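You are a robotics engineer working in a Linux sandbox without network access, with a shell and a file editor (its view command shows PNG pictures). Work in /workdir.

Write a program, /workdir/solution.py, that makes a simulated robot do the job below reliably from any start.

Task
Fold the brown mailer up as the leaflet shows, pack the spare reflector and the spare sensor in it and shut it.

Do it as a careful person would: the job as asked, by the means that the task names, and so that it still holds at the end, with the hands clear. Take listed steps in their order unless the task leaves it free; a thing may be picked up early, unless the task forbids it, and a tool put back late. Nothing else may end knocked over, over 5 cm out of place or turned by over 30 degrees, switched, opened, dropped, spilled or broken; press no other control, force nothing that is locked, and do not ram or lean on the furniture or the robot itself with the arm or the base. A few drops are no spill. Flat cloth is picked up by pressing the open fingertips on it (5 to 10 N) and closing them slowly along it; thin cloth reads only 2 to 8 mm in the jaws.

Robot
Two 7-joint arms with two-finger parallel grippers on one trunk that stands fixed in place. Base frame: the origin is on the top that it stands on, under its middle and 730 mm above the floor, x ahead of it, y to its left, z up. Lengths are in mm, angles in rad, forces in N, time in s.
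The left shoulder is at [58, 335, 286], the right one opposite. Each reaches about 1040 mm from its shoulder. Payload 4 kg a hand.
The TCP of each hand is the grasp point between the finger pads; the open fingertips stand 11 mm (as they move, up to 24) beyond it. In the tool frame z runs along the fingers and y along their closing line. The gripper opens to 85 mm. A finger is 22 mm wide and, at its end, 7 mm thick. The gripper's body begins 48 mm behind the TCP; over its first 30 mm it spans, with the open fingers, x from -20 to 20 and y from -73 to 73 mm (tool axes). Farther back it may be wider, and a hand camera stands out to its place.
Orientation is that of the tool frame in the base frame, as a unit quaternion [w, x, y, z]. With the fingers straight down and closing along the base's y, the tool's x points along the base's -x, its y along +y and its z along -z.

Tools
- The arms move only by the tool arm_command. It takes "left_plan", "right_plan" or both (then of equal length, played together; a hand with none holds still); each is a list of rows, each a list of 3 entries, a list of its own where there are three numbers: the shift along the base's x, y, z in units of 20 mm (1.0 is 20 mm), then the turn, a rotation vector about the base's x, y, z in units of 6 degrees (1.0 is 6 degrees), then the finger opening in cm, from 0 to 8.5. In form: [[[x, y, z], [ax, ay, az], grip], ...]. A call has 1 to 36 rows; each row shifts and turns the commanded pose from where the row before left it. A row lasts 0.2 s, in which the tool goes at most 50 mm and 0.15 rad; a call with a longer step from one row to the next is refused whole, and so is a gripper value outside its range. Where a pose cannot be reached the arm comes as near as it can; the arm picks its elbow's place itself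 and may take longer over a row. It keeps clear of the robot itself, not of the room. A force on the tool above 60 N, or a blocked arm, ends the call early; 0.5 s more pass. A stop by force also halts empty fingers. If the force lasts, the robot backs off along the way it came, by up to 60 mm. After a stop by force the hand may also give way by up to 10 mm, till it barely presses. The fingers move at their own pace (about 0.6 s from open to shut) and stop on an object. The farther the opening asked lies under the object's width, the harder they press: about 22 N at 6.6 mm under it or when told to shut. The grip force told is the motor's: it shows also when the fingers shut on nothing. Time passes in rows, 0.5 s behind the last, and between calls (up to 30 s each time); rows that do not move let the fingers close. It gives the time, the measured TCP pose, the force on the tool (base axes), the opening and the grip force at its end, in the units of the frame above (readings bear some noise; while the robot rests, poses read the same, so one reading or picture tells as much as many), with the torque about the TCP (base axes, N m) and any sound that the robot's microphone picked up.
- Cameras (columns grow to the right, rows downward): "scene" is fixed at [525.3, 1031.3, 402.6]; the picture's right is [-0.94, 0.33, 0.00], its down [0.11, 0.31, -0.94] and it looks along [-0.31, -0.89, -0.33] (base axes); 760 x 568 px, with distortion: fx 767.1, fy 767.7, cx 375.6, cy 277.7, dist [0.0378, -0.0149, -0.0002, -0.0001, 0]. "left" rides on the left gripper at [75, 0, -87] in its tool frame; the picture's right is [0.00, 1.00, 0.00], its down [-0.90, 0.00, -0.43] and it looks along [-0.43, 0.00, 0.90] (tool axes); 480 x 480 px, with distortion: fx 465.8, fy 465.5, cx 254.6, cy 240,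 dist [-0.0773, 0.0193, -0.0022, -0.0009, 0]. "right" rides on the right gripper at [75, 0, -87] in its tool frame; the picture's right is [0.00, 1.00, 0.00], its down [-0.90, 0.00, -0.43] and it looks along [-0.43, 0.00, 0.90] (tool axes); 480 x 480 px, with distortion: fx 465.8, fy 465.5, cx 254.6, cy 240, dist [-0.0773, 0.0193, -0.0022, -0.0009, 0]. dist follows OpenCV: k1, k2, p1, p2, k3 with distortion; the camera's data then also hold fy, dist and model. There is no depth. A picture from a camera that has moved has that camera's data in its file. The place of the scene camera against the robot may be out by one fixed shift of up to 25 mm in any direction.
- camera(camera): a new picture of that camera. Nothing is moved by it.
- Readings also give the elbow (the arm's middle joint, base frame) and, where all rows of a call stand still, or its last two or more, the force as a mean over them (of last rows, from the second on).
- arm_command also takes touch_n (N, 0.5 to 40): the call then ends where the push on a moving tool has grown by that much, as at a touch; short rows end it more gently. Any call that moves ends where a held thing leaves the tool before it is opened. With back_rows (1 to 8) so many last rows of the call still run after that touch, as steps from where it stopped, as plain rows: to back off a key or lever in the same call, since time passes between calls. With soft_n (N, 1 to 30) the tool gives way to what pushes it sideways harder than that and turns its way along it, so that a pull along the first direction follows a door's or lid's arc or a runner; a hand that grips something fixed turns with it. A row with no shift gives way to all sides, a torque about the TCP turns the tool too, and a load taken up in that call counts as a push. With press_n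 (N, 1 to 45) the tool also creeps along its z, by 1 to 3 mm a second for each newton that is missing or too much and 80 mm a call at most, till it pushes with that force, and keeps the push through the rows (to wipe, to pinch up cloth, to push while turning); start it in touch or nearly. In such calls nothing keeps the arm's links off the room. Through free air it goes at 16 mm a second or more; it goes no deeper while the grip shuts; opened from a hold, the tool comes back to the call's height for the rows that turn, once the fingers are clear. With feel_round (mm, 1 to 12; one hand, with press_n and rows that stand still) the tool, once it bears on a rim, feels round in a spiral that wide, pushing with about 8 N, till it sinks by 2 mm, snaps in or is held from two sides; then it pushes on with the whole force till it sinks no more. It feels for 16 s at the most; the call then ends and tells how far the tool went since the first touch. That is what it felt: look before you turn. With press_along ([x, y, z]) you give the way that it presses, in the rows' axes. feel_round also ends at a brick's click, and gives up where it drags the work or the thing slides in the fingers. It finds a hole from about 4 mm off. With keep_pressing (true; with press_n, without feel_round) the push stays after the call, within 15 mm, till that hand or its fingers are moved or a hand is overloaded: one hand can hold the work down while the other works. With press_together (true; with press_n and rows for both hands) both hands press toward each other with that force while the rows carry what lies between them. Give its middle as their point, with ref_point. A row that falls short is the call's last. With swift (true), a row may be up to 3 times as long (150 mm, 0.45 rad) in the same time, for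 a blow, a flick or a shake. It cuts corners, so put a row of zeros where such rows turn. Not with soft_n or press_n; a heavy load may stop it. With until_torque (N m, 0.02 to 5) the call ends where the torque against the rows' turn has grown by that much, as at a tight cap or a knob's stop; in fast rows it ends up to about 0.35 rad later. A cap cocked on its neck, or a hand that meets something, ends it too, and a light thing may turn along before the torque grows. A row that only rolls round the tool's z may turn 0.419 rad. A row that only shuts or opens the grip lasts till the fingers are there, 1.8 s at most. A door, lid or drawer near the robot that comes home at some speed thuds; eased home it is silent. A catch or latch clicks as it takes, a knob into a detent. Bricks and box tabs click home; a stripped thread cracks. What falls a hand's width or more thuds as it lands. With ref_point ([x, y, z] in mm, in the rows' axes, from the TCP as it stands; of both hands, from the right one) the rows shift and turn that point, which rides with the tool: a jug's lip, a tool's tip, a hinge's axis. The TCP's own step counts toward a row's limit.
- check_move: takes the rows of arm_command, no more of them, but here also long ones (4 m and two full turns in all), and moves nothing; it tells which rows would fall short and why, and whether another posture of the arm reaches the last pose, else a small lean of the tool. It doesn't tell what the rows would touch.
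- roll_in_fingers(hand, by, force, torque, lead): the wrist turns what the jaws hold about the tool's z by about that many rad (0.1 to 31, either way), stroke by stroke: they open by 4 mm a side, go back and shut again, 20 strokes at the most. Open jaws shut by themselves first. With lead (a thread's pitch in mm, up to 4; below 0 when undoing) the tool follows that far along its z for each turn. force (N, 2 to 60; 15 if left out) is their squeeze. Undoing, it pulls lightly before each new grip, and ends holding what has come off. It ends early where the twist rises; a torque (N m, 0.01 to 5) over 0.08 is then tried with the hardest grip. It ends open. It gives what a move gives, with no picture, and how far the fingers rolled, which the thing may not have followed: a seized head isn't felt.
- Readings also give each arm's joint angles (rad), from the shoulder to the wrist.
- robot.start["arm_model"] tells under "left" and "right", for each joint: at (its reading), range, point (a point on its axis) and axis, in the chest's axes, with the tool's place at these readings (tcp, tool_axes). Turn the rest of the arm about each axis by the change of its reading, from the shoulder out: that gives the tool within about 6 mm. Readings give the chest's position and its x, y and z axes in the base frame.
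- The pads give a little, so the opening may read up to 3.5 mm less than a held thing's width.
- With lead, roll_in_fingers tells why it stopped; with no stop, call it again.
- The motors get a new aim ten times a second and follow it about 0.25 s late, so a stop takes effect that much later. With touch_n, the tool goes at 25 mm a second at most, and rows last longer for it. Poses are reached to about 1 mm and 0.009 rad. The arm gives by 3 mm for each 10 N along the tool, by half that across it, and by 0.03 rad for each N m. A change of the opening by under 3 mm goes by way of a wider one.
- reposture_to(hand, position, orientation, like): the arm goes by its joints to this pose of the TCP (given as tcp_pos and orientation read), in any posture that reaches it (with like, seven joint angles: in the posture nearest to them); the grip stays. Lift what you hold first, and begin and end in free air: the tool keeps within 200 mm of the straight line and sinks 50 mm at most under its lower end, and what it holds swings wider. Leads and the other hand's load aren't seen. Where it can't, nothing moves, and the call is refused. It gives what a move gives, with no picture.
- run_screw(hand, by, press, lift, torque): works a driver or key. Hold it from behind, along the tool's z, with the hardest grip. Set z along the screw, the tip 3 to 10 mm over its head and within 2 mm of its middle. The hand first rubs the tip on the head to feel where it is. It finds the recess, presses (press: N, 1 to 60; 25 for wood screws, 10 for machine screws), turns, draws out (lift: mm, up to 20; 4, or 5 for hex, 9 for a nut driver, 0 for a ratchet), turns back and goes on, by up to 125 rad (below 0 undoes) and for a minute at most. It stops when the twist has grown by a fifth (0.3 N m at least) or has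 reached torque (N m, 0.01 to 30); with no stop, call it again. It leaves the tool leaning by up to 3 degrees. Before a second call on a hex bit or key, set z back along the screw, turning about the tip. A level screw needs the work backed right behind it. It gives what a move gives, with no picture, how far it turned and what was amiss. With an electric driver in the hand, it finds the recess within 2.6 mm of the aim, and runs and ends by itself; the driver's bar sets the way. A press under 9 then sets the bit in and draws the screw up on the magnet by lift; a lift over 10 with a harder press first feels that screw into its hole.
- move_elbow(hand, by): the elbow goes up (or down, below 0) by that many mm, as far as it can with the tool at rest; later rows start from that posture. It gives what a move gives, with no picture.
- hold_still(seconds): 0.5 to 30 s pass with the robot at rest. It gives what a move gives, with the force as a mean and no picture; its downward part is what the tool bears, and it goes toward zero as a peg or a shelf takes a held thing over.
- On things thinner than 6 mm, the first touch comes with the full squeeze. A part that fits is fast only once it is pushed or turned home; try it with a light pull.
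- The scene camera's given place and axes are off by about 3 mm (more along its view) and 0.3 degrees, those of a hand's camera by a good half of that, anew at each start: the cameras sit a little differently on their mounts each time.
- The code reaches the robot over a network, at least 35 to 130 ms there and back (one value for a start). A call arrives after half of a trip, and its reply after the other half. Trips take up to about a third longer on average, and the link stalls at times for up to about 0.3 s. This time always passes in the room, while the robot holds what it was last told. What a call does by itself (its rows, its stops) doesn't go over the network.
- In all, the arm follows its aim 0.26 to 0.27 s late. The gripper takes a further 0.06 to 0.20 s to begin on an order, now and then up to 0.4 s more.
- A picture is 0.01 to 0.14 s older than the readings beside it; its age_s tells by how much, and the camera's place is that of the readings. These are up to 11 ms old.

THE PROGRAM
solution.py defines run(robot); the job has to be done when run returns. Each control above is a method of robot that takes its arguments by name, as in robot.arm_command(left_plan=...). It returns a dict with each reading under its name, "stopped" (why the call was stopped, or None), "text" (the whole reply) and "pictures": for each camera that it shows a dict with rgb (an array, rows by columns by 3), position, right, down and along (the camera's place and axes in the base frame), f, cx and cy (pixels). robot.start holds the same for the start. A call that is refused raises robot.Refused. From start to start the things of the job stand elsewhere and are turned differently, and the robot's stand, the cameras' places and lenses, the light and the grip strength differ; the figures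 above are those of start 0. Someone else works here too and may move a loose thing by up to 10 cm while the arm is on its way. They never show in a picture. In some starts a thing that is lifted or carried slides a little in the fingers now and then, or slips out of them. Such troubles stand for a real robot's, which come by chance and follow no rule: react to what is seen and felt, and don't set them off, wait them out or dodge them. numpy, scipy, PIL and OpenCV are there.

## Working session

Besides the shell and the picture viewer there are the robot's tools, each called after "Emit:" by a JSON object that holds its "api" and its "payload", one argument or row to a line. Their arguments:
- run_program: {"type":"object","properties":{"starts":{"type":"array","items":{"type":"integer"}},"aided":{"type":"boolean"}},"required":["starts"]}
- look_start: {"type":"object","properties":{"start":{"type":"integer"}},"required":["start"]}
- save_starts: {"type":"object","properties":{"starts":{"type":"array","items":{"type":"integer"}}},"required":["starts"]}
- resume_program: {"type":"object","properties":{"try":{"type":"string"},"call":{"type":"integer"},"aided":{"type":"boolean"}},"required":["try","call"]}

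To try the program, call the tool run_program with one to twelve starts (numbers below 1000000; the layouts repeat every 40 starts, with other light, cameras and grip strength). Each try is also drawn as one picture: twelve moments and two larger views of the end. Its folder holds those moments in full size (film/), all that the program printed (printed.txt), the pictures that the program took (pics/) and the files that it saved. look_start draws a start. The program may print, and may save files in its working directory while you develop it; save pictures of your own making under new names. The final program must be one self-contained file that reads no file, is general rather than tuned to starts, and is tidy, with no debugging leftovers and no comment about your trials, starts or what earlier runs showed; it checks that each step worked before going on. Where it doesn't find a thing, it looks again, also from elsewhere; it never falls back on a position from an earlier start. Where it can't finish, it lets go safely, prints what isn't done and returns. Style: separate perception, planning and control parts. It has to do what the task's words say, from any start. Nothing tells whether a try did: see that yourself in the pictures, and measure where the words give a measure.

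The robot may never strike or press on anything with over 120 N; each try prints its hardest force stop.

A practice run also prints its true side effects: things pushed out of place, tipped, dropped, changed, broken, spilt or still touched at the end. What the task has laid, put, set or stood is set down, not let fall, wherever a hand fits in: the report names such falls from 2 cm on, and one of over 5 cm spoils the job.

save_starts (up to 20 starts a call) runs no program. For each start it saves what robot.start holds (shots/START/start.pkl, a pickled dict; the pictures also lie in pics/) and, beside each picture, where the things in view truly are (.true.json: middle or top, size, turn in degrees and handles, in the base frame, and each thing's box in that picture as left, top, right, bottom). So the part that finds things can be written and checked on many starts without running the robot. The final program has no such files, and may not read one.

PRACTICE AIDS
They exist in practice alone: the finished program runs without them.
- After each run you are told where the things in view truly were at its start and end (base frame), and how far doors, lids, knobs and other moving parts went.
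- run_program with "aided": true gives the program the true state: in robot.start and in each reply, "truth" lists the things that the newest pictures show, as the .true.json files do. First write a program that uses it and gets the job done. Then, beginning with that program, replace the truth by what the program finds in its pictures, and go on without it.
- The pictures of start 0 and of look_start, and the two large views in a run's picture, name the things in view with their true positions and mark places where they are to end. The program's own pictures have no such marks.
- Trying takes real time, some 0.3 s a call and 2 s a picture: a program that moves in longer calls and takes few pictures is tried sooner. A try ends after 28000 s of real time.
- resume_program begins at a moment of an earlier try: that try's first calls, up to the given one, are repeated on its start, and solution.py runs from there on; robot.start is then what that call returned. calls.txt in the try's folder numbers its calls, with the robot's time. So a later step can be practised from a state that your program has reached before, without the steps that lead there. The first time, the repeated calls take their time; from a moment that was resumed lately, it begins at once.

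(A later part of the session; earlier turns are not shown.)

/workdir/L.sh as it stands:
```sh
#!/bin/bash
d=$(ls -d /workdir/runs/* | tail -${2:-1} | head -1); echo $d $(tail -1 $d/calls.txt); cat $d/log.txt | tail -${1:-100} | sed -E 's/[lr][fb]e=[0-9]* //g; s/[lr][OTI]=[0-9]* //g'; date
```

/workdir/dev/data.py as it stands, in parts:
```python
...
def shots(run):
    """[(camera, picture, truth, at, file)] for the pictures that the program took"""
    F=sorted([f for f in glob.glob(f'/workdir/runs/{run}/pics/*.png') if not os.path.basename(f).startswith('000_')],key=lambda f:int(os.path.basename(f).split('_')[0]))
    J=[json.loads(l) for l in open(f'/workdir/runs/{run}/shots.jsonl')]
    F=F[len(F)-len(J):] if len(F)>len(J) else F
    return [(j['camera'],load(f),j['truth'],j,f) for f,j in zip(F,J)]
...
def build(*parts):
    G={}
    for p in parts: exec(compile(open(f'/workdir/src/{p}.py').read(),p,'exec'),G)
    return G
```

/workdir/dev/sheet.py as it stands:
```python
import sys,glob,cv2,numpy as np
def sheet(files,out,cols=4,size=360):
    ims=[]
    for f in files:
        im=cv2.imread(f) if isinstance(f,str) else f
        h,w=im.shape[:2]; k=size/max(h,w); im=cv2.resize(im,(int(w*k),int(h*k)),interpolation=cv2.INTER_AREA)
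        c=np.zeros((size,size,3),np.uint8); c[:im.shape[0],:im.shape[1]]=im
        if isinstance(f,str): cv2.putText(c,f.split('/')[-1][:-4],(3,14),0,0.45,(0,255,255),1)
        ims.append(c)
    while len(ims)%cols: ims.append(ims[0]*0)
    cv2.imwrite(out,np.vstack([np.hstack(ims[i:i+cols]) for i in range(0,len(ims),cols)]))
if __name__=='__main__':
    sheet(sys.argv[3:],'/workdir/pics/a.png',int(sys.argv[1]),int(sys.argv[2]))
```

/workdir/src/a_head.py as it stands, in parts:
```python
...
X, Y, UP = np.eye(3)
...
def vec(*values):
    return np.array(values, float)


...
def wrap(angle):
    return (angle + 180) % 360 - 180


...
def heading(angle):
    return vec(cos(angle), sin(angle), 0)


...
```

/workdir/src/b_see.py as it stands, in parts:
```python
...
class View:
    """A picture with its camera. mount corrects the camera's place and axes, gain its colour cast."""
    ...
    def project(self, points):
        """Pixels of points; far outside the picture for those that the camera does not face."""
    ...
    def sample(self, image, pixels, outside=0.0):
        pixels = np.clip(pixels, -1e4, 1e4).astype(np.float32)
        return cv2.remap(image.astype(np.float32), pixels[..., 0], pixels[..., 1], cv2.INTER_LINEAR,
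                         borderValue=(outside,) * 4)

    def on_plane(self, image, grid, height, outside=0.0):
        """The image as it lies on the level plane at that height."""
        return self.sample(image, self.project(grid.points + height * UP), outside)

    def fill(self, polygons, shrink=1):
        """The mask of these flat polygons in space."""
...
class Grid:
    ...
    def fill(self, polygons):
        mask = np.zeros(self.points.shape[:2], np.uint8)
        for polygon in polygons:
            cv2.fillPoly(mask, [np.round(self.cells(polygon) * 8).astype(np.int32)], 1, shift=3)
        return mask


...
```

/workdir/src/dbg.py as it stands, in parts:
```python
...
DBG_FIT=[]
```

```bash
cd /workdir; cat > dev/t_item0.py <<'EOF'
import sys,time; sys.path.insert(0,'dev')
from t_flat import *
from sheet import sheet
ims=[]
for s in (3,9,11,12,22,23):
    for c,p,T,j,f in shots(f'040_start{s}')[7::2]:
        v=View(c,p)
        for n in('spare reflector','spare sensor'):
            t=T.get(n)
            if not t or np.linalg.norm(v.position[:2]-t['centre'][:2])>200: continue
            a,b=np.meshgrid(np.arange(-60,60,.4),np.arange(-60,60,.4))
            P=vec(*t['centre'][:2],t['size'][2])+a[...,None]*heading(t['yaw'])+b[...,None]*heading(t['yaw']-90)
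            im=v.sample(v.rgb,v.project(P)).astype(np.uint8)[...,::-1].copy()
            L,W=t['size'][:2]; cv2.rectangle(im,(int(150-L/.8),int(150-W/.8)),(int(150+L/.8),int(150+W/.8)),(0,255,0)); ims.append(im)
sheet(ims,'pics/a.png',6,300)
EOF
python3 dev/t_item0.py
```

```text
(no output)
```

View /workdir/pics/a.png

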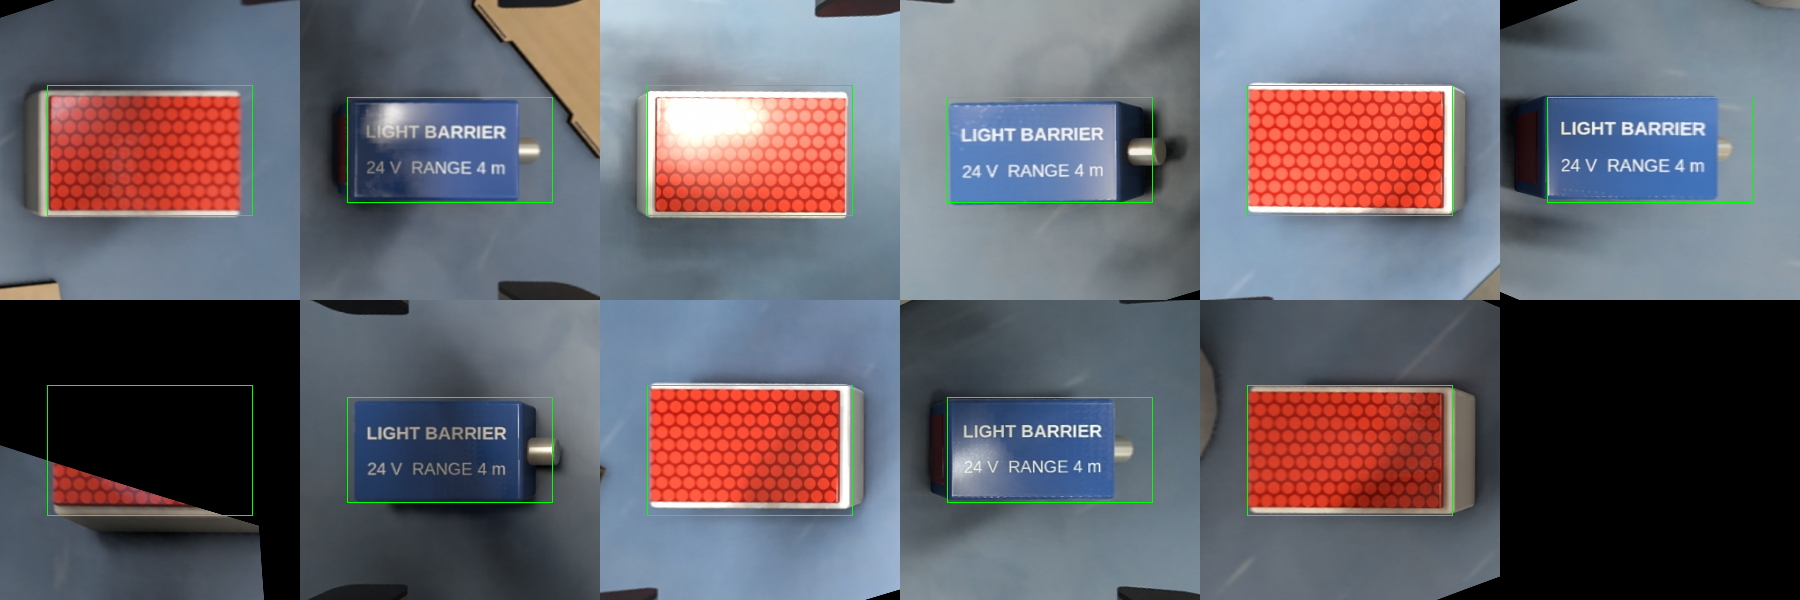

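```bash
cd /workdir; cat >> src/a_model.py <<'EOF'

class Item:
    """A spare part: a block of that size whose middle stands over centre, its length along yaw."""

    SIZES = {"reflector": (80, 51, 17), "sensor": (68, 41, 21)}

    def __init__(self, name, centre, yaw):
        self.name, self.centre, self.yaw = name, vec(centre[0], centre[1], 0), yaw
        self.length, self.width, self.height = self.SIZES[name]

    def outline(self, margin=0.0, height=0.0):
        along = heading(self.yaw) * (self.length / 2 + margin)
        across = heading(self.yaw + 90) * (self.width / 2 + margin)
        return self.centre + height * UP + np.array([along + across, across - along, -along - across, along - across])

EOF
cat > src/b_items.py <<'EOF'

def item_colour(view, name):
    """The pixels that have this item's colour."""
    if name == "reflector":
        return (view.warmth > 0.2) & (view.greenness < -0.12)
    bench = np.median(view.warmth[view.blue]) if view.blue.any() else -0.2
    return (view.warmth < bench - 0.25) & (view.rgb[..., 2] > 30) & (view.greenness < 0.12)


def fit_outline(view, item, reach, yaws):
    """The item's pose, within reach mm and at one of yaws, whose top has the sharpest four edges in the view."""
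    half, best = int(reach + item.length / 2) + 3, (-1, None)
    a, b = np.meshgrid(np.arange(-half, half + 1), np.arange(-half, half + 1))
    span = np.arange(half - reach, half + reach + 1)
    for yaw in yaws:
        along, across = heading(yaw), heading(yaw + 90)
        points = item.centre + item.height * UP + a[..., None] * along + b[..., None] * across
        patch = np.log(view.sample(view.rgb, view.project(points)) + 20)
        ends = cv2.blur(cv2.Sobel(patch, -1, 1, 0, scale=0.25), (1, item.width - 8))
        sides = cv2.blur(cv2.Sobel(patch, -1, 0, 1, scale=0.25), (item.length - 8, 1))
        ends, sides = (np.tanh(np.linalg.norm(edges, axis=2) / 0.5) for edges in (ends, sides))
        score = np.prod([ends[np.ix_(span, span + k * (item.length // 2))]
                         * sides[np.ix_(span + k * (item.width // 2), span)] for k in (1, -1)], 0) ** 0.25
        row, column = np.unravel_index(score.argmax(), score.shape)
        if score[row, column] > best[0]:
            centre = item.centre + (column - reach) * along + (row - reach) * across
            best = score[row, column], Item(item.name, centre, yaw)
    return best


def judge_item(view, item):
    """The share of the item's top that has its colour, and of the ground round it that is bench or card."""
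    top = view.fill([item.outline(-3, item.height)]) > 0
    inner, outer = (view.fill([item.outline(margin, z) for z in (0, item.height)]) > 0 for margin in (5, 20))
    colour, ring = item_colour(view, item.name), outer & ~inner
    ground = (view.blue | view.card) & ~colour
    return colour[top].sum() / max(top.sum(), 1), ground[ring].sum() / max(ring.sum(), 1)


def search_item(views, name):
    """The item, if one of the views shows it on the bench or in the mailer."""
    best = 0.2, None
    for view in views:
        colour = view.on_plane(item_colour(view, name), BENCH, Item.SIZES[name][2]) > 0.3
        colour = cv2.morphologyEx(colour.astype(np.uint8), cv2.MORPH_CLOSE, np.ones((3, 3)))
        _, _, stats, middles = cv2.connectedComponentsWithStats(colour)
        for area, middle in zip(stats[1:, cv2.CC_STAT_AREA] * BENCH.cell ** 2, middles[1:]):
            guess = Item(name, BENCH.corner + BENCH.cell * middle, 0)
            if not 500 < area < 9000 or judge_item(view, guess)[1] < 0.35:
                continue
            _, item = fit_outline(view, guess, 26, range(0, 180, 5))
            sharpness, item = fit_outline(view, item, 3, item.yaw + np.arange(-4, 5))
            coloured, clear = judge_item(view, item)
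            score = sharpness * min(1, 2 * coloured) * clear
            DBG_FIT.append((name, views.index(view), item.centre[:2], item.yaw, *np.round([sharpness, coloured, clear, score], 2)))  #DBG
            if score > best[0]:
                best = score, item
    return best[1]

EOF
cat > dev/t_item.py <<'EOF'
import sys,time; sys.path.insert(0,'dev')
from data import *
G=build('a_head','a_model','dbg','b_see','b_items'); globals().update(G)
def err(T,n,c,yaw):
    t=T['spare '+n]; return (c[:2]-vec(*t['centre'][:2])+(6.5*heading(t['yaw'])[:2] if n=='sensor' else 0)).round(),round(float(wrap(2*(yaw-t['yaw']))/2))
if __name__=='__main__':
  for s in (3,9,11,12,22,23):
    S=shots(f'040_start{s}')
    print('==',s)
    for i,(c,p,T,j,f) in enumerate(S):
        for n in Item.SIZES:
            DBG_FIT[:]=[]; t=time.time(); it=search_item([View(c,p)],n)
            for x in DBG_FIT: print(i,n[:3],*err(S[5][2] if i<6 else T,n,x[2],x[3]),*x[4:],end=' | ')
    print()
EOF
time python3 dev/t_item.py
```

```text
== 3
0 ref [-56. 849.] -33 0.41 0.29 0.56 0.13 | 0 ref [-72. 982.] -40 0.4 0.75 0.55 0.22 | 0 sen [-0.  0.] 0 0.59 0.83 0.98 0.59 | 1 ref [-1.  4.] 0 0.77 0.51 1.0 0.77 | 2 sen [-0. -2.] -1 0.68 0.37 0.98 0.49 | 3 ref [6. 2.] 0 0.74 0.9 1.0 0.74 | 4 ref [-1.  4.] 0 0.73 0.93 1.0 0.73 | 6 ref [1. 4.] 0 0.96 0.98 1.0 0.96 | 7 ref [1. 3.] 0 0.95 0.99 1.0 0.95 | 9 sen [-0.  1.] 1 0.75 0.59 0.99 0.74 | 
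== 9
0 ref [  38. 1081.] -11 0.58 0.21 0.34 0.08 | 0 sen [-0.  2.] 0 0.8 0.3 0.77 0.37 | 1 ref [11.  3.] 5 0.33 0.45 0.63 0.18 | 2 sen [-0. -2.] 1 0.63 0.17 0.69 0.15 | 5 sen [ 14. -10.] 1 0.61 0.96 0.85 0.52 | 6 ref [ 1. -2.] 0 0.87 0.37 1.0 0.65 | 7 ref [ 2. -1.] 0 0.92 0.62 1.0 0.92 | 8 sen [-0. -1.] 1 0.81 0.18 0.64 0.18 | 9 sen [ 0. -0.] 1 0.77 0.65 0.8 0.62 | 
== 11
0 ref [4. 2.] -1 0.73 0.23 1.0 0.33 | 0 ref [-173.  411.] -13 0.28 0.02 0.42 0.01 | 1 ref [  -55. -1138.] -26 0.32 0.77 0.75 0.24 | 1 ref [  -28. -1041.] 22 0.28 0.01 0.84 0.01 | 1 sen [1. 2.] 0 0.62 0.9 0.99 0.62 | 2 ref [-3.  4.] 0 0.77 0.74 1.0 0.77 | 3 sen [-12.  13.] 87 0.61 0.56 0.76 0.47 | 6 ref [-1.  2.] -1 0.97 0.97 1.0 0.97 | 7 ref [-1. -2.] -1 0.97 0.99 1.0 0.97 | 8 ref [0. 3.] -1 0.32 0.9 0.82 0.27 | 8 sen [-2.  6.] -1 0.47 0.46 1.0 0.44 | 9 sen [-1. -2.] 0 0.72 0.83 1.0 0.72 | 
== 12
0 ref [ 3. -2.] 0 0.94 0.96 1.0 0.94 | 1 ref [ 113. -970.] -84 0.34 0.13 0.98 0.09 | 1 sen [10. 16.] 0 0.7 0.89 0.88 0.61 | 2 ref [ 1. -1.] 0 0.93 0.93 1.0 0.93 | 4 ref [1. 1.] 0 0.95 0.96 1.0 0.95 | 5 ref [ 2. -8.] 0 0.76 0.91 0.99 0.75 | 6 ref [1. 1.] 0 0.97 0.98 1.0 0.97 | 7 ref [-44. -13.] 6 0.26 0.23 0.81 0.1 | 8 sen [ 1. -0.] 1 0.82 0.8 0.99 0.81 | 9 sen [ 2. -1.] 0 0.82 0.82 0.99 0.82 | 
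== 22
0 ref [4. 2.] 0 0.89 0.95 1.0 0.89 | 1 ref [  -0. -945.] 37 0.34 0.12 0.97 0.08 | 1 sen [11.  1.] -2 0.55 0.5 0.89 0.49 | 2 ref [1. 2.] -1 0.85 0.92 1.0 0.85 | 4 ref [-3.  0.] 0 0.88 0.89 1.0 0.88 | 5 ref [-0. -9.] 0 0.82 0.92 1.0 0.82 | 6 ref [-2.  1.] -1 0.95 0.98 1.0 0.95 | 7 ref [-2.  1.] 0 0.96 0.99 1.0 0.96 | 8 sen [-1. -0.] -1 0.84 0.35 0.99 0.58 | 9 sen [-1. -1.] 0 0.67 0.58 1.0 0.67 | 
== 23
0 ref [ 1. -2.] 0 0.9 0.93 1.0 0.9 | 1 ref [  106. -1087.] -86 0.21 0.89 0.82 0.17 | 1 ref [ 124. -972.] 24 0.39 0.01 0.86 0.01 | 1 sen [ 24. -12.] 88 0.5 0.58 0.69 0.35 | 2 ref [-2. -2.] 0 0.73 0.9 0.84 0.62 | 3 sen [1. 0.] 0 0.44 0.84 0.99 0.43 | 4 ref [ 326. -647.] 66 0.22 0.15 0.38 0.03 | 4 sen [16.  5.] 75 0.36 0.86 0.42 0.15 | 6 ref [-1. -3.] -4 0.77 0.96 0.99 0.76 | 7 ref [-3. -1.] -1 0.94 0.99 0.99 0.93 | 
real	0m29.136s
user	0m28.044s
sys	0m0.497s
```

```bash
cd /workdir; for r in 022 023 024 025 032 033 034 036 037 039; do echo "--$r $(wc -l < runs/${r}_start14/calls.txt)"; sed -n '/^def run(robot)/,$p' runs/${r}_start14/solution.py; done; echo; cut -c1-230 runs/034_start14/log.txt | sed -E 's/(Lid|[lr]W)=[-0-9]* //g' | head -60
```

```text
--022 106
def run(robot):
    b=Dev(robot); b.shot(); b.fix(); b.c['right'][0][2]-=11; b.g['left']=0
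    b.travel('right',b.P(-230,-60,170),b.R(0),z=170)
    sidehold(b,1); raiseback(b,-1); b.shot(); roll(b,1); b.shot()
--023 102
def run(robot):
    b=Dev(robot); b.shot(); b.fix(); b.c['right'][0][2]-=11; b.g['left']=0
    b.travel('right',b.P(-200,20,170),b.R(180),z=170)
    raiseback(b,1); b.shot(); b.travel('left',b.P(260,0,170),b.R(0),z=170); roll(b,1); b.shot()
--024 117
def run(robot):
    b=Dev(robot); b.shot(); b.fix(); b.c['right'][0][2]-=11; b.g['left']=0
    b.travel('right',b.P(-200,20,170),b.R(180),z=170)
    raiseback(b,1); b.shot(); b.travel('left',b.P(260,0,170),b.R(0),z=170); roll(b,1); b.shot()
--025 113
def run(robot):
    b=Dev(robot); b.shot(); b.fix(); b.c['right'][0][2]-=11; b.g['left']=0
    b.travel('right',b.P(-200,20,170),b.R(180),z=170)
    raiseback(b,1); b.shot(); b.travel('left',b.P(260,0,170),b.R(0),z=170); roll(b,1); b.shot()
--032 122
def run(robot):
    b=Dev(robot); carry(b); overfold(b)
    for s in (1,-1): swap(b,s); frontear(b,s); backear(b,s); chain(b,s)
    b.travel('right',b.P(-220,20,170),b.R(180),z=170); b.travel('left',b.P(200,20,170),b.R(180),z=170)
    raiseback(b,1); b.travel('left',b.P(260,0,170),b.R(0,17),z=170); roll(b,1); wallhold(b,1)
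    letgo(b,-1); b.travel('right',b.P(-260,0,170),b.R(0,17),z=170); roll(b,-1); b.shot()
--033 104
def run(robot):
    b=Dev(robot); b.g['right']=0; b.shot(); frontpush(b,1)
    roll(b,1); b.shot('left'); log(b.state())
--034 125
def run(robot):
    b=Dev(robot); b.g['right']=0; b.shot(); frontpush(b,1)
    roll(b,1)
    if 'click' not in open('log.txt').read().split('\n')[-3].split('|')[1]: return
    wallhold(b,1)
    letgo(b,-1); b.travel('right',b.P(-260,0,170),b.R(0,17),z=170); roll(b,-1); b.shot()
--036 159
def run(robot):
    b=Dev(robot); b.g['left']=0; b.g['right']=0; b.shot(); b.fix()
    p,R=b.c['left']; b.move(left=[(p,R,35)]*3+[(p+EZ*100,R,35)],tag='open')
    b.travel('right',A([380,-330,220.]),tool(0),z=220)
    b.T['spare reflector']=dict(centre=[207,354,9],yaw=82,size=[82,52,18])
    o,w=pick(b,'left','spare reflector',82,35); place(b,'left',o,w,30,6,35,9)
    b.travel('left',A([380,330,220.]),tool(0),z=220)
    o,w=pick(b,'right','spare sensor',-34,36); place(b,'right',o,w,-40,6,36,10.5)
    b.travel('right',A([380,-330,220.]),tool(0),z=220); b.shot(); log(b.state(),b.T['spare sensor']['centre'])
    tuck(b,'left'); b.shot(); log(b.state())
--037 165
def run(robot):
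    b=Dev(robot); b.g['left']=0; b.g['right']=0; b.shot(); b.fix()
    p,R=b.c['left']; b.move(left=[(p,R,35)]*3+[(p+EZ*100,R,35)],tag='open')
    b.travel('right',A([380,-330,220.]),tool(0),z=220)
    b.T['spare reflector']=dict(centre=[207,354,9],yaw=82,size=[82,52,18])
    o,w=pick(b,'left','spare reflector',82,35); place(b,'left',o,w,30,6,35,9)
    b.travel('left',A([380,330,220.]),tool(0),z=220)
    o,w=pick(b,'right','spare sensor',-34,36); place(b,'right',o,w,-40,6,36,10.5)
    b.travel('right',A([380,-330,220.]),tool(0),z=220); b.shot(); log(b.state(),b.T['spare sensor']['centre'])
    tuck(b,1); wings(b); b.shot(); log(b.state())
--039 181
def run(robot):
    b=Dev(robot); b.g['left']=0; b.g['right']=0; b.shot(); b.fix()
    p,R=b.c['left']; b.move(left=[(p,R,35)]*3+[(p+EZ*100,R,35)],tag='open')
    b.travel('right',A([380,-330,220.]),tool(0),z=220)
    b.T['spare reflector']=dict(centre=[207,354,9],yaw=82,size=[82,52,18])
    o,w=pick(b,'left','spare reflector',82,35); place(b,'left',o,w,30,6,35,9)
    b.travel('left',A([380,330,220.]),tool(0),z=220)
    o,w=pick(b,'right','spare sensor',-34,36); place(b,'right',o,w,-40,6,36,10.5)
    tuck(b,1); wings(b)
    shut(b,1); b.r.hold_still(seconds=5); b.shot(); log(b.state()); b.shot('left')

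fpush l p364,55,76 e-1,-0,0 F0,2,0 g0 | box 282,1,2 91 t0 F=92 B=90 lfe=85 rfe=88 lbe=89 rbe=89 lT=1 lI=30 rT=1 
frest l p394,56,62 e1,1,0 F1,0,-1 g0 | box 282,1,2 91 t0 F=90 B=90 lfe=85 rfe=88 lbe=89 rbe=89 lT=1 lI=30 rT=1 
pass1 l p259,78,110 e1,-0,-1 F-0,1,1 g0 | box 282,1,2 91 t0 lfe=85 rfe=90 lbe=89 rbe=90 lT=1 lI=30 rO=90 rT=11 rI=60 
back l p258,166,112 e1,-0,-2 F1,0,-0 g0 | box 282,1,2 91 t0 B=90 lfe=85 rfe=88 lbe=89 rbe=89 lT=1 lI=30 rO=52 rT=2 rI=36 
slide l p257,124,102 e0,-0,-1 F0,1,2 g0 | box 282,1,2 91 t0 B=90 lfe=85 rfe=89 lbe=89 rbe=89 lT=1 lI=30 rO=79 rT=4 rI=40 
crease l p258,101,91 e1,-3,6 F-2,-1,16 g0 | box 282,0,2 91 t0 B=90 lfe=85 rfe=89 lbe=90 rbe=89 lT=1 lI=30 rO=86 rT=84 rI=40 
off l p257,161,105 e1,0,-1 F1,0,0 g50 | box 282,0,2 91 t0 B=90 lfe=85 rfe=88 lbe=90 rbe=89 lT=1 lI=30 rO=52 rT=43 rI=33 
roll l p259,88,52 e2,-0,-0 F0,1,1 g44 | box 282,0,2 91 t0 B=90 lfe=85 rfe=90 lbe=90 rbe=90 lT=1 lI=30 rO=89 rT=81 rI=56 
roll l p259,90,41 e2,-0,-0 F1,-1,2 g40 | box 282,0,2 91 t0 B=90 lfe=85 rfe=90 lbe=90 rbe=90 lT=1 lI=30 rO=89 rT=89 rI=59 
roll l p258,92,32 e1,1,1 F1,1,4 g41 | box 282,0,2 91 t0 B=90 lfe=85 rfe=90 lbe=90 rbe=90 lT=1 lI=30 rO=90 rT=94 rI=58 
roll l p258,95,31 e1,-0,-1 F-0,-0,3 g31 | box 282,0,2 91 t0 B=90 lfe=85 rfe=90 lbe=90 rbe=90 lT=1 lI=30 rO=90 rT=96 rI=65 
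roll l p259,99,33 e1,-1,-1 F-0,-2,1 g23 | box 282,0,2 91 t0 B=91 lfe=85 rfe=90 lbe=90 rbe=90 lT=1 lI=30 rO=89 rT=82 rI=85 
roll l p258,102,33 e1,-1,-1 F-0,-2,2 g15 | box 282,0,2 91 t0 B=91 lfe=85 rfe=90 lbe=90 rbe=90 lT=1 lI=30 rO=90 rT=71 rI=103 
shut l p259,105,34 e1,0,-1 F-0,1,0 g9 | box 282,0,2 91 t0 B=91 lfe=85 rfe=90 lbe=90 rbe=90 lT=1 lI=30 rO=90 rT=70 rI=110 
tilt l p260,104,35 e2,0,1 F1,4,4 g11 | box 283,0,3 90 t1 B=91 lfe=85 rfe=90 lbe=90 rbe=90 lO=1 lT=1 lI=30 rO=90 rT=77 rI=103 
open l p259,105,33 e1,-0,-1 F0,1,-0 g24 | box 282,0,2 91 t0 B=91 lfe=85 rfe=90 lbe=90 rbe=90 lO=1 lT=1 lI=30 rO=90 rT=77 rI=102 
click l p276,104,91 e1,-1,7 F-3,0,21 g0 | box 282,0,2 91 t0 B=91 lfe=85 rfe=90 lbe=90 rbe=90 lO=1 lT=1 lI=30 rO=90 rT=85 rI=94  heard: click, click
up l p276,106,104 e1,2,0 F-0,-1,0 g0 | box 282,0,2 91 t0 B=91 lfe=85 rfe=90 lbe=90 rbe=90 lO=1 lT=1 lI=30 rO=90 rT=85 rI=94 
wallhold l p262,105,45 e0,1,1 F-0,4,6 g10 | box 282,0,2 91 t0 B=91 lfe=85 rfe=90 lbe=90 rbe=90 lO=1 lT=1 lI=30 rO=90 rT=86 rI=95 
open r p287,-104,100 e-0,1,-6 F0,1,-1 g40 | box 282,-2,2 91 t0 B=87 lfe=85 rfe=90 lbe=89 rbe=90 lO=1 lT=1 lI=30 rO=90 rT=86 rI=95 
pass1 r p260,-80,112 e-1,-0,2 F2,-0,2 g0 | box 281,-2,2 91 t0 lfe=90 rfe=90 lbe=90 rbe=90 lO=90 lT=10 lI=58 rO=90 rT=86 rI=95 
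back r p261,-168,115 e-1,-0,1 F-0,0,1 g0 | box 281,-2,2 91 t0 B=84 lfe=87 rfe=90 lbe=89 rbe=90 lO=52 lT=2 lI=36 rO=90 rT=86 rI=95 
slide r p261,-127,104 e-0,-1,1 F1,-0,1 g0 | box 281,-2,2 91 t0 B=84 lfe=89 rfe=90 lbe=89 rbe=90 lO=77 lT=5 lI=43 rO=90 rT=86 rI=95 
crease r p261,-105,92 e-0,1,7 F-1,-0,19 g0 | box 282,-1,2 91 t0 B=84 lfe=89 rfe=90 lbe=89 rbe=90 lO=84 lT=76 lI=42 rO=90 rT=86 rI=95 
off r p261,-163,107 e-1,-1,1 F-1,-1,0 g50 | box 281,-2,2 91 t0 B=84 lfe=87 rfe=90 lbe=89 rbe=90 lO=54 lT=38 lI=33 rO=90 rT=86 rI=95 
roll r p260,-91,54 e-0,-0,2 F-0,-1,2 g44 | box 282,-2,2 91 t0 B=84 lfe=90 rfe=90 lbe=89 rbe=90 lO=89 lT=77 lI=59 rO=90 rT=86 rI=95 
roll r p260,-93,42 e-0,-1,1 F-1,2,-0 g41 | box 282,-2,2 91 t0 B=84 lfe=90 rfe=90 lbe=89 rbe=90 lO=88 lT=87 lI=61 rO=90 rT=86 rI=95 
roll r p261,-94,32 e0,-2,1 F1,-2,0 g38 | box 281,-1,2 91 t0 B=84 lfe=90 rfe=90 lbe=92 rbe=90 lO=90 lT=88 lI=66 rO=90 rT=86 rI=95 
roll r p261,-98,33 e1,-0,1 F-0,0,-0 g30 | box 282,-1,2 91 t0 B=84 lfe=90 rfe=90 lbe=90 rbe=90 lO=89 lT=89 lI=73 rO=90 rT=86 rI=95 
roll r p260,-102,33 e-0,-1,0 F1,1,0 g22 | box 281,-2,2 91 t0 B=84 lfe=90 rfe=90 lbe=90 rbe=90 lO=89 lT=78 lI=90 rO=90 rT=86 rI=95 
roll r p261,-104,34 e-0,1,-0 F-0,3,0 g17 | box 282,-2,2 91 t0 B=84 lfe=90 rfe=90 lbe=90 rbe=90 lO=89 lT=74 lI=99 rO=90 rT=86 rI=95 
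shut r p261,-107,34 e0,-0,-0 F0,0,1 g9 | box 282,-2,2 91 t0 B=84 lfe=90 rfe=90 lbe=90 rbe=90 lO=90 lT=71 lI=109 rO=90 rT=86 rI=95 
tilt r p262,-105,36 e1,-0,2 F0,-2,3 g11 | box 282,-1,3 91 t1 B=84 lfe=90 rfe=90 lbe=90 rbe=90 lO=90 lT=76 lI=105 rO=90 rT=86 rI=95 
open r p261,-107,34 e0,-0,1 F1,1,1 g24 | box 282,-1,2 91 t0 B=84 lfe=90 rfe=90 lbe=90 rbe=90 lO=90 lT=75 lI=104 rO=90 rT=86 rI=95 
click r p279,-105,92 e1,1,8 F-2,-1,18 g0 | box 282,-1,2 91 t0 B=84 lfe=90 rfe=90 lbe=90 rbe=90 lO=90 lT=82 lI=97 rO=90 rT=86 rI=95  heard: click, click
up r p278,-106,104 e-1,0,1 F0,0,0 g0 | box 282,-2,2 91 t0 B=84 lfe=90 rfe=90 lbe=90 rbe=90 lO=90 lT=82 lI=97 rO=90 rT=86 rI=95 
```

```bash
cd /workdir; cut -c1-200 runs/032_start14/log.txt | head -36; echo; cut -c1-230 runs/039_start14/log.txt | sed -E 's/[lr][fb]e=[0-9]* //g; s/[lr][OTI]=[0-9]* //g' | tail -32
```

```text
hold r p245,26,13 e1,0,11 F-5,-4,30 g86 | box 279,33,2 102 t0  
lift l p383,97,68 e5,2,5 F13,6,7 g0 | box 279,33,2 102 t0 F=45 
rel l p418,103,25 e-2,-1,-1 F0,-0,-0 g0 | box 279,33,2 102 t0 F=19 
rise l p361,92,67 e0,0,-0 F2,1,1 g0 | box 279,33,2 102 t0 F=79 
rel l p406,100,34 e-1,-1,0 F-0,0,-0 g0 | box 279,33,2 102 t0 F=38 
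pinch l p358,90,60 e1,-0,0 F2,-1,0 g3 | box 279,34,2 102 t0 F=69 
carry l p370,38,60 e1,-1,0 F0,1,4 g3 | box 280,-1,2 90 t0 F=69 
hold r p230,-16,15 e2,-0,11 F1,-5,31 g86 | box 280,-1,2 90 t0 F=69 
open l p397,39,93 e1,-0,0 F-1,-1,-0 g61 | box 280,-1,2 90 t0 F=38 
140 l p323,38,61 e5,1,-0 F7,2,0 g0 | box 280,-1,2 90 t0 F=135 lfe=-1 rfe=-1 
160 l p315,37,51 e8,1,7 F8,6,16 g0 | box 280,-1,2 90 t0 F=148 lfe=-30 rfe=-30 
175 l p310,37,41 e6,1,9 F6,5,19 g0 | box 280,-1,2 90 t0 F=161 lfe=-76 rfe=-76 
181 l p309,37,40 e6,1,13 F5,6,33 g0 | box 280,-1,2 90 t0 F=162 lfe=-79 rfe=-79 
rest l p390,36,77 e2,0,-1 F0,0,0 g0 | box 280,-1,2 90 t0 F=89 lfe=-39 rfe=-39 
hold r p223,-86,13 e-0,-0,11 F-4,-0,36 g86 | box 279,-1,2 90 t0 F=89 lfe=-39 rfe=-39 
175 l p332,58,56 e-1,-1,-0 F-1,1,-1 g0 | box 279,-1,2 90 t0 F=82 lfe=-39 rfe=171 
rest l p316,136,56 e-0,-1,1 F0,-0,1 g0 | box 279,-1,2 90 t0 F=82 rfe=88 
lift l p190,152,68 e-1,5,3 F1,6,5 g0 | box 278,-1,2 91 t0 rfe=88 rbe=43 
rel l p191,190,30 e-0,1,1 F-0,0,0 g0 | box 278,-1,2 91 t0 lfe=-39 rbe=17 
rise l p191,130,72 e0,1,2 F-0,1,1 g0 | box 279,-1,2 91 t0 rfe=88 rbe=78 
175 l p192,59,36 e1,1,2 F0,0,2 g0 | box 279,-1,2 91 t0 rfe=88 rbe=172 
rest l p192,141,74 e0,2,2 F-0,1,0 g0 | box 279,-1,2 91 t0 rfe=88 rbe=89 
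lift l p263,224,67 e-2,6,2 F2,15,11 g0 | box 278,-2,2 91 t0 lfe=-39 rfe=88 rbe=89 rT=10 rI=32 
rel l p262,262,27 e-2,2,-1 F0,-0,0 g0 | box 278,-2,2 91 t0 F=82 lfe=-39 rI=11 
rise l p263,202,69 e-3,1,-0 F0,2,1 g0 | box 278,-2,2 91 t0 lfe=-39 rfe=88 rbe=89 rO=1 rT=12 rI=65 
rel l p261,252,30 e-3,1,1 F0,0,1 g0 | box 278,-2,2 91 t0 F=82 lfe=-39 rfe=88 rO=1 rT=1 rI=30 
hold l p220,82,13 e-1,1,11 F-3,2,34 g86 | box 279,-1,2 90 t0 F=82 lfe=-39 rfe=88 rbe=83 rT=1 rI=30 
175 r p332,-61,54 e-1,1,-2 F-0,-0,-0 g0 | box 279,-1,2 90 t0 F=78 lfe=168 rfe=88 rbe=83 rT=1 rI=30 
rest r p315,-138,53 e-0,1,-3 F-1,-0,-1 g0 | box 279,-1,2 90 t0 F=78 lfe=86 rfe=88 rbe=83 rT=1 rI=30 
lift r p188,-154,68 e-3,-4,2 F-0,-11,9 g0 | box 278,0,2 90 t0 rfe=88 lbe=43 rbe=83 rT=1 rI=30 
rel r p190,-191,29 e-1,-0,1 F0,1,-0 g0 | box 278,0,2 90 t0 rfe=88 lbe=17 rbe=83 rT=1 rI=30 
rise r p191,-131,69 e-0,-0,-0 F0,-1,0 g0 | box 278,0,2 90 t0 lfe=86 rfe=88 lbe=79 rbe=83 rT=1 rI=30 
175 r p190,-61,36 e-1,-1,2 F-2,-1,4 g0 | box 278,0,2 90 t0 lfe=86 rfe=88 lbe=172 rbe=83 rT=1 rI=30 
rest r p191,-141,73 e-0,-0,0 F0,0,1 g0 | box 278,0,2 90 t0 lfe=86 rfe=88 lbe=89 rbe=83 rT=1 rI=30 
lift r p267,-224,68 e-1,-5,3 F3,-15,10 g0 | box 278,1,2 90 t0 lfe=86 rfe=88 lbe=89 rbe=83 lT=10 lI=34 rT=1 rI=30 
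rel r p266,-262,29 e-2,-0,1 F0,-0,1 g0 | box 278,1,2 90 t0 F=78 rfe=88 rbe=83 lI=12 rT=1 rI=30 

lifted l p208,364,146 e0,2,-0 F-1,-0,-0 g52 | box 282,-2,2 91 t0 F=89 
set l p285,28,29 e1,0,0 F0,1,4 g52 | box 282,-2,2 91 t0 F=89 B=84 
out l p325,31,146 e1,2,-0 F-0,-1,0 g62 | box 282,-2,2 91 t0 F=89 B=84 
pick r p168,-266,28 e2,1,1 F-0,0,0 g42 | box 282,-2,2 91 t0 B=84 
lifted r p169,-265,148 e2,1,1 F0,0,0 g42 | box 282,-2,2 91 t0 B=84 
set r p286,-42,31 e-1,-0,1 F0,-1,9 g42 | box 282,-2,2 91 t0 F=89 B=84 
out r p326,-43,145 e-2,-2,-2 F-0,1,-0 g52 | box 283,-3,2 91 t0 F=89 B=84 
wallhold r p310,-107,46 e-1,-0,2 F-2,-1,7 g9 | box 283,-2,2 91 t0 F=89 B=84 
pinch l p197,17,244 e-1,1,-1 F-0,0,1 g3 j7=-2.8 | box 282,-2,2 91 t0 F=89 B=84 Lid=2 
turn l p197,16,186 e-2,0,2 F-3,-1,10 g3 | box 281,-2,2 92 t0 F=89 B=84 Lid=-22 T=110 
off l p322,18,245 e-1,0,-2 F-0,-0,0 g40 | box 282,-2,2 91 t0 F=89 B=86 Lid=3 T=53 
open r p346,-261,202 e-1,1,2 F0,0,0 g35 | box 282,-2,2 91 t0 F=89 Lid=3 T=53 
pinch l p222,144,167 e-0,-0,-0 F0,-2,-0 g3 r p226,-151,167 e-1,-1,-0 F-1,1,0 g3 | box 286,-1,2 91 t0 Lid=8 T=53 lW=1 
turn l p271,90,164 e0,0,1 F-0,1,-0 g3 r p273,-95,163 e-1,-1,-0 F1,-1,3 g3 | box 286,-3,2 90 t0 Lid=8 T=53 lW=96 rW=94 
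in l p310,91,126 e-0,0,1 F-1,0,-1 g3 r p312,-94,124 e-2,-0,-1 F2,-2,5 g3 | box 284,-2,2 90 t0 Lid=34 T=53 lW=96 rW=94 
in l p324,93,94 e-0,0,2 F-0,-2,-0 g3 r p328,-96,92 e-1,-1,-0 F0,1,2 g3 | box 285,-2,2 90 t0 T=53 lW=93 rW=92 
leave r p384,-97,111 e-15,-0,-6 F0,0,0 g22 | box 285,-2,2 91 t0 F=89 Lid=52 T=53 lW=88 rW=93  right hand out of reach, approached as far as the arm can: row 7 (row 7: joint 6 at its end
lidfinger r p226,-2,108 e1,1,1 F-2,-2,2 g0 | box 287,-2,2 91 t0 F=89 B=88 Lid=52 T=53 lW=88 rW=93 
leave l p391,97,116 e-4,0,-1 F0,-1,0 g22 | box 287,-1,2 91 t0 F=89 B=88 Lid=52 T=53 lW=88 rW=88  left hand out of reach, approached as far as the arm can: row 7 (row 7: joint 6 at its end (1 i
over l p367,1,182 e-1,1,2 F-0,-1,-1 g0 | box 287,-1,2 91 t0 B=88 Lid=51 T=53 lW=88 rW=88 
tuck l p367,0,150 e-0,1,1 F1,0,0 g0 r p227,-2,107 e2,2,0 F0,0,2 g0 | box 287,-1,2 91 t0 F=89 B=88 Lid=52 T=70 lW=88 rW=88 
tuck l p359,-0,143 e1,0,2 F4,-1,2 g0 r p226,-2,108 e2,1,1 F-3,-1,2 g0 | box 287,-1,2 91 t0 F=89 B=88 Lid=52 T=86 lW=88 rW=88 
tuck l p351,-0,140 e2,0,3 F4,-1,2 g0 r p226,-1,108 e1,2,1 F-3,1,4 g0 | box 286,-1,2 91 t0 F=89 B=88 Lid=52 T=102 lW=88 rW=88 
tuck l p347,-0,135 e2,0,2 F4,0,3 g0 r p226,-1,108 e2,2,1 F-2,0,2 g0 | box 286,-1,2 91 t0 F=89 B=88 Lid=52 T=112 lW=88 rW=88 
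down l p352,-1,124 e2,0,2 F4,1,2 g0 r p228,-2,105 e0,1,2 F-4,1,6 g0 | box 286,-1,2 91 t0 F=89 B=88 Lid=58 T=112 lW=88 rW=88 
down l p355,-1,112 e1,0,1 F4,0,2 g0 r p230,-2,102 e0,1,2 F-4,1,4 g0 | box 286,-1,2 91 t0 F=89 B=88 Lid=64 T=112 lW=88 rW=88 
down l p358,-0,101 e1,0,1 F3,-1,2 g0 r p232,-1,100 e1,1,2 F-6,-0,7 g0 | box 286,-1,2 91 t0 F=89 B=88 Lid=69 T=111 lW=88 rW=88 
away l p372,-1,152 e-0,-0,2 F0,0,-1 g0 | box 287,-1,2 91 t0 F=89 B=88 Lid=69 T=99 lW=88 rW=88 
lid r p235,-2,94 e2,1,4 F-1,-2,10 g0 | box 287,-1,2 91 t0 F=89 B=88 Lid=80 T=96 lW=89 rW=89 
press l p331,-1,87 e-1,0,3 F-1,2,7 g0 | box 287,-1,2 91 t0 F=89 B=88 Lid=94 T=85 lW=89 rW=89 
up l p329,-2,185 e-2,-1,1 F-1,1,-1 g0 r p235,-2,190 e2,1,0 F0,-1,0 g0 | box 287,-1,2 91 t0 F=89 B=88 Lid=94 T=85 lW=89 rW=89 
box 287,-1,2 91 t0 F=89 B=88 Lid=94 T=85 lW=89
```

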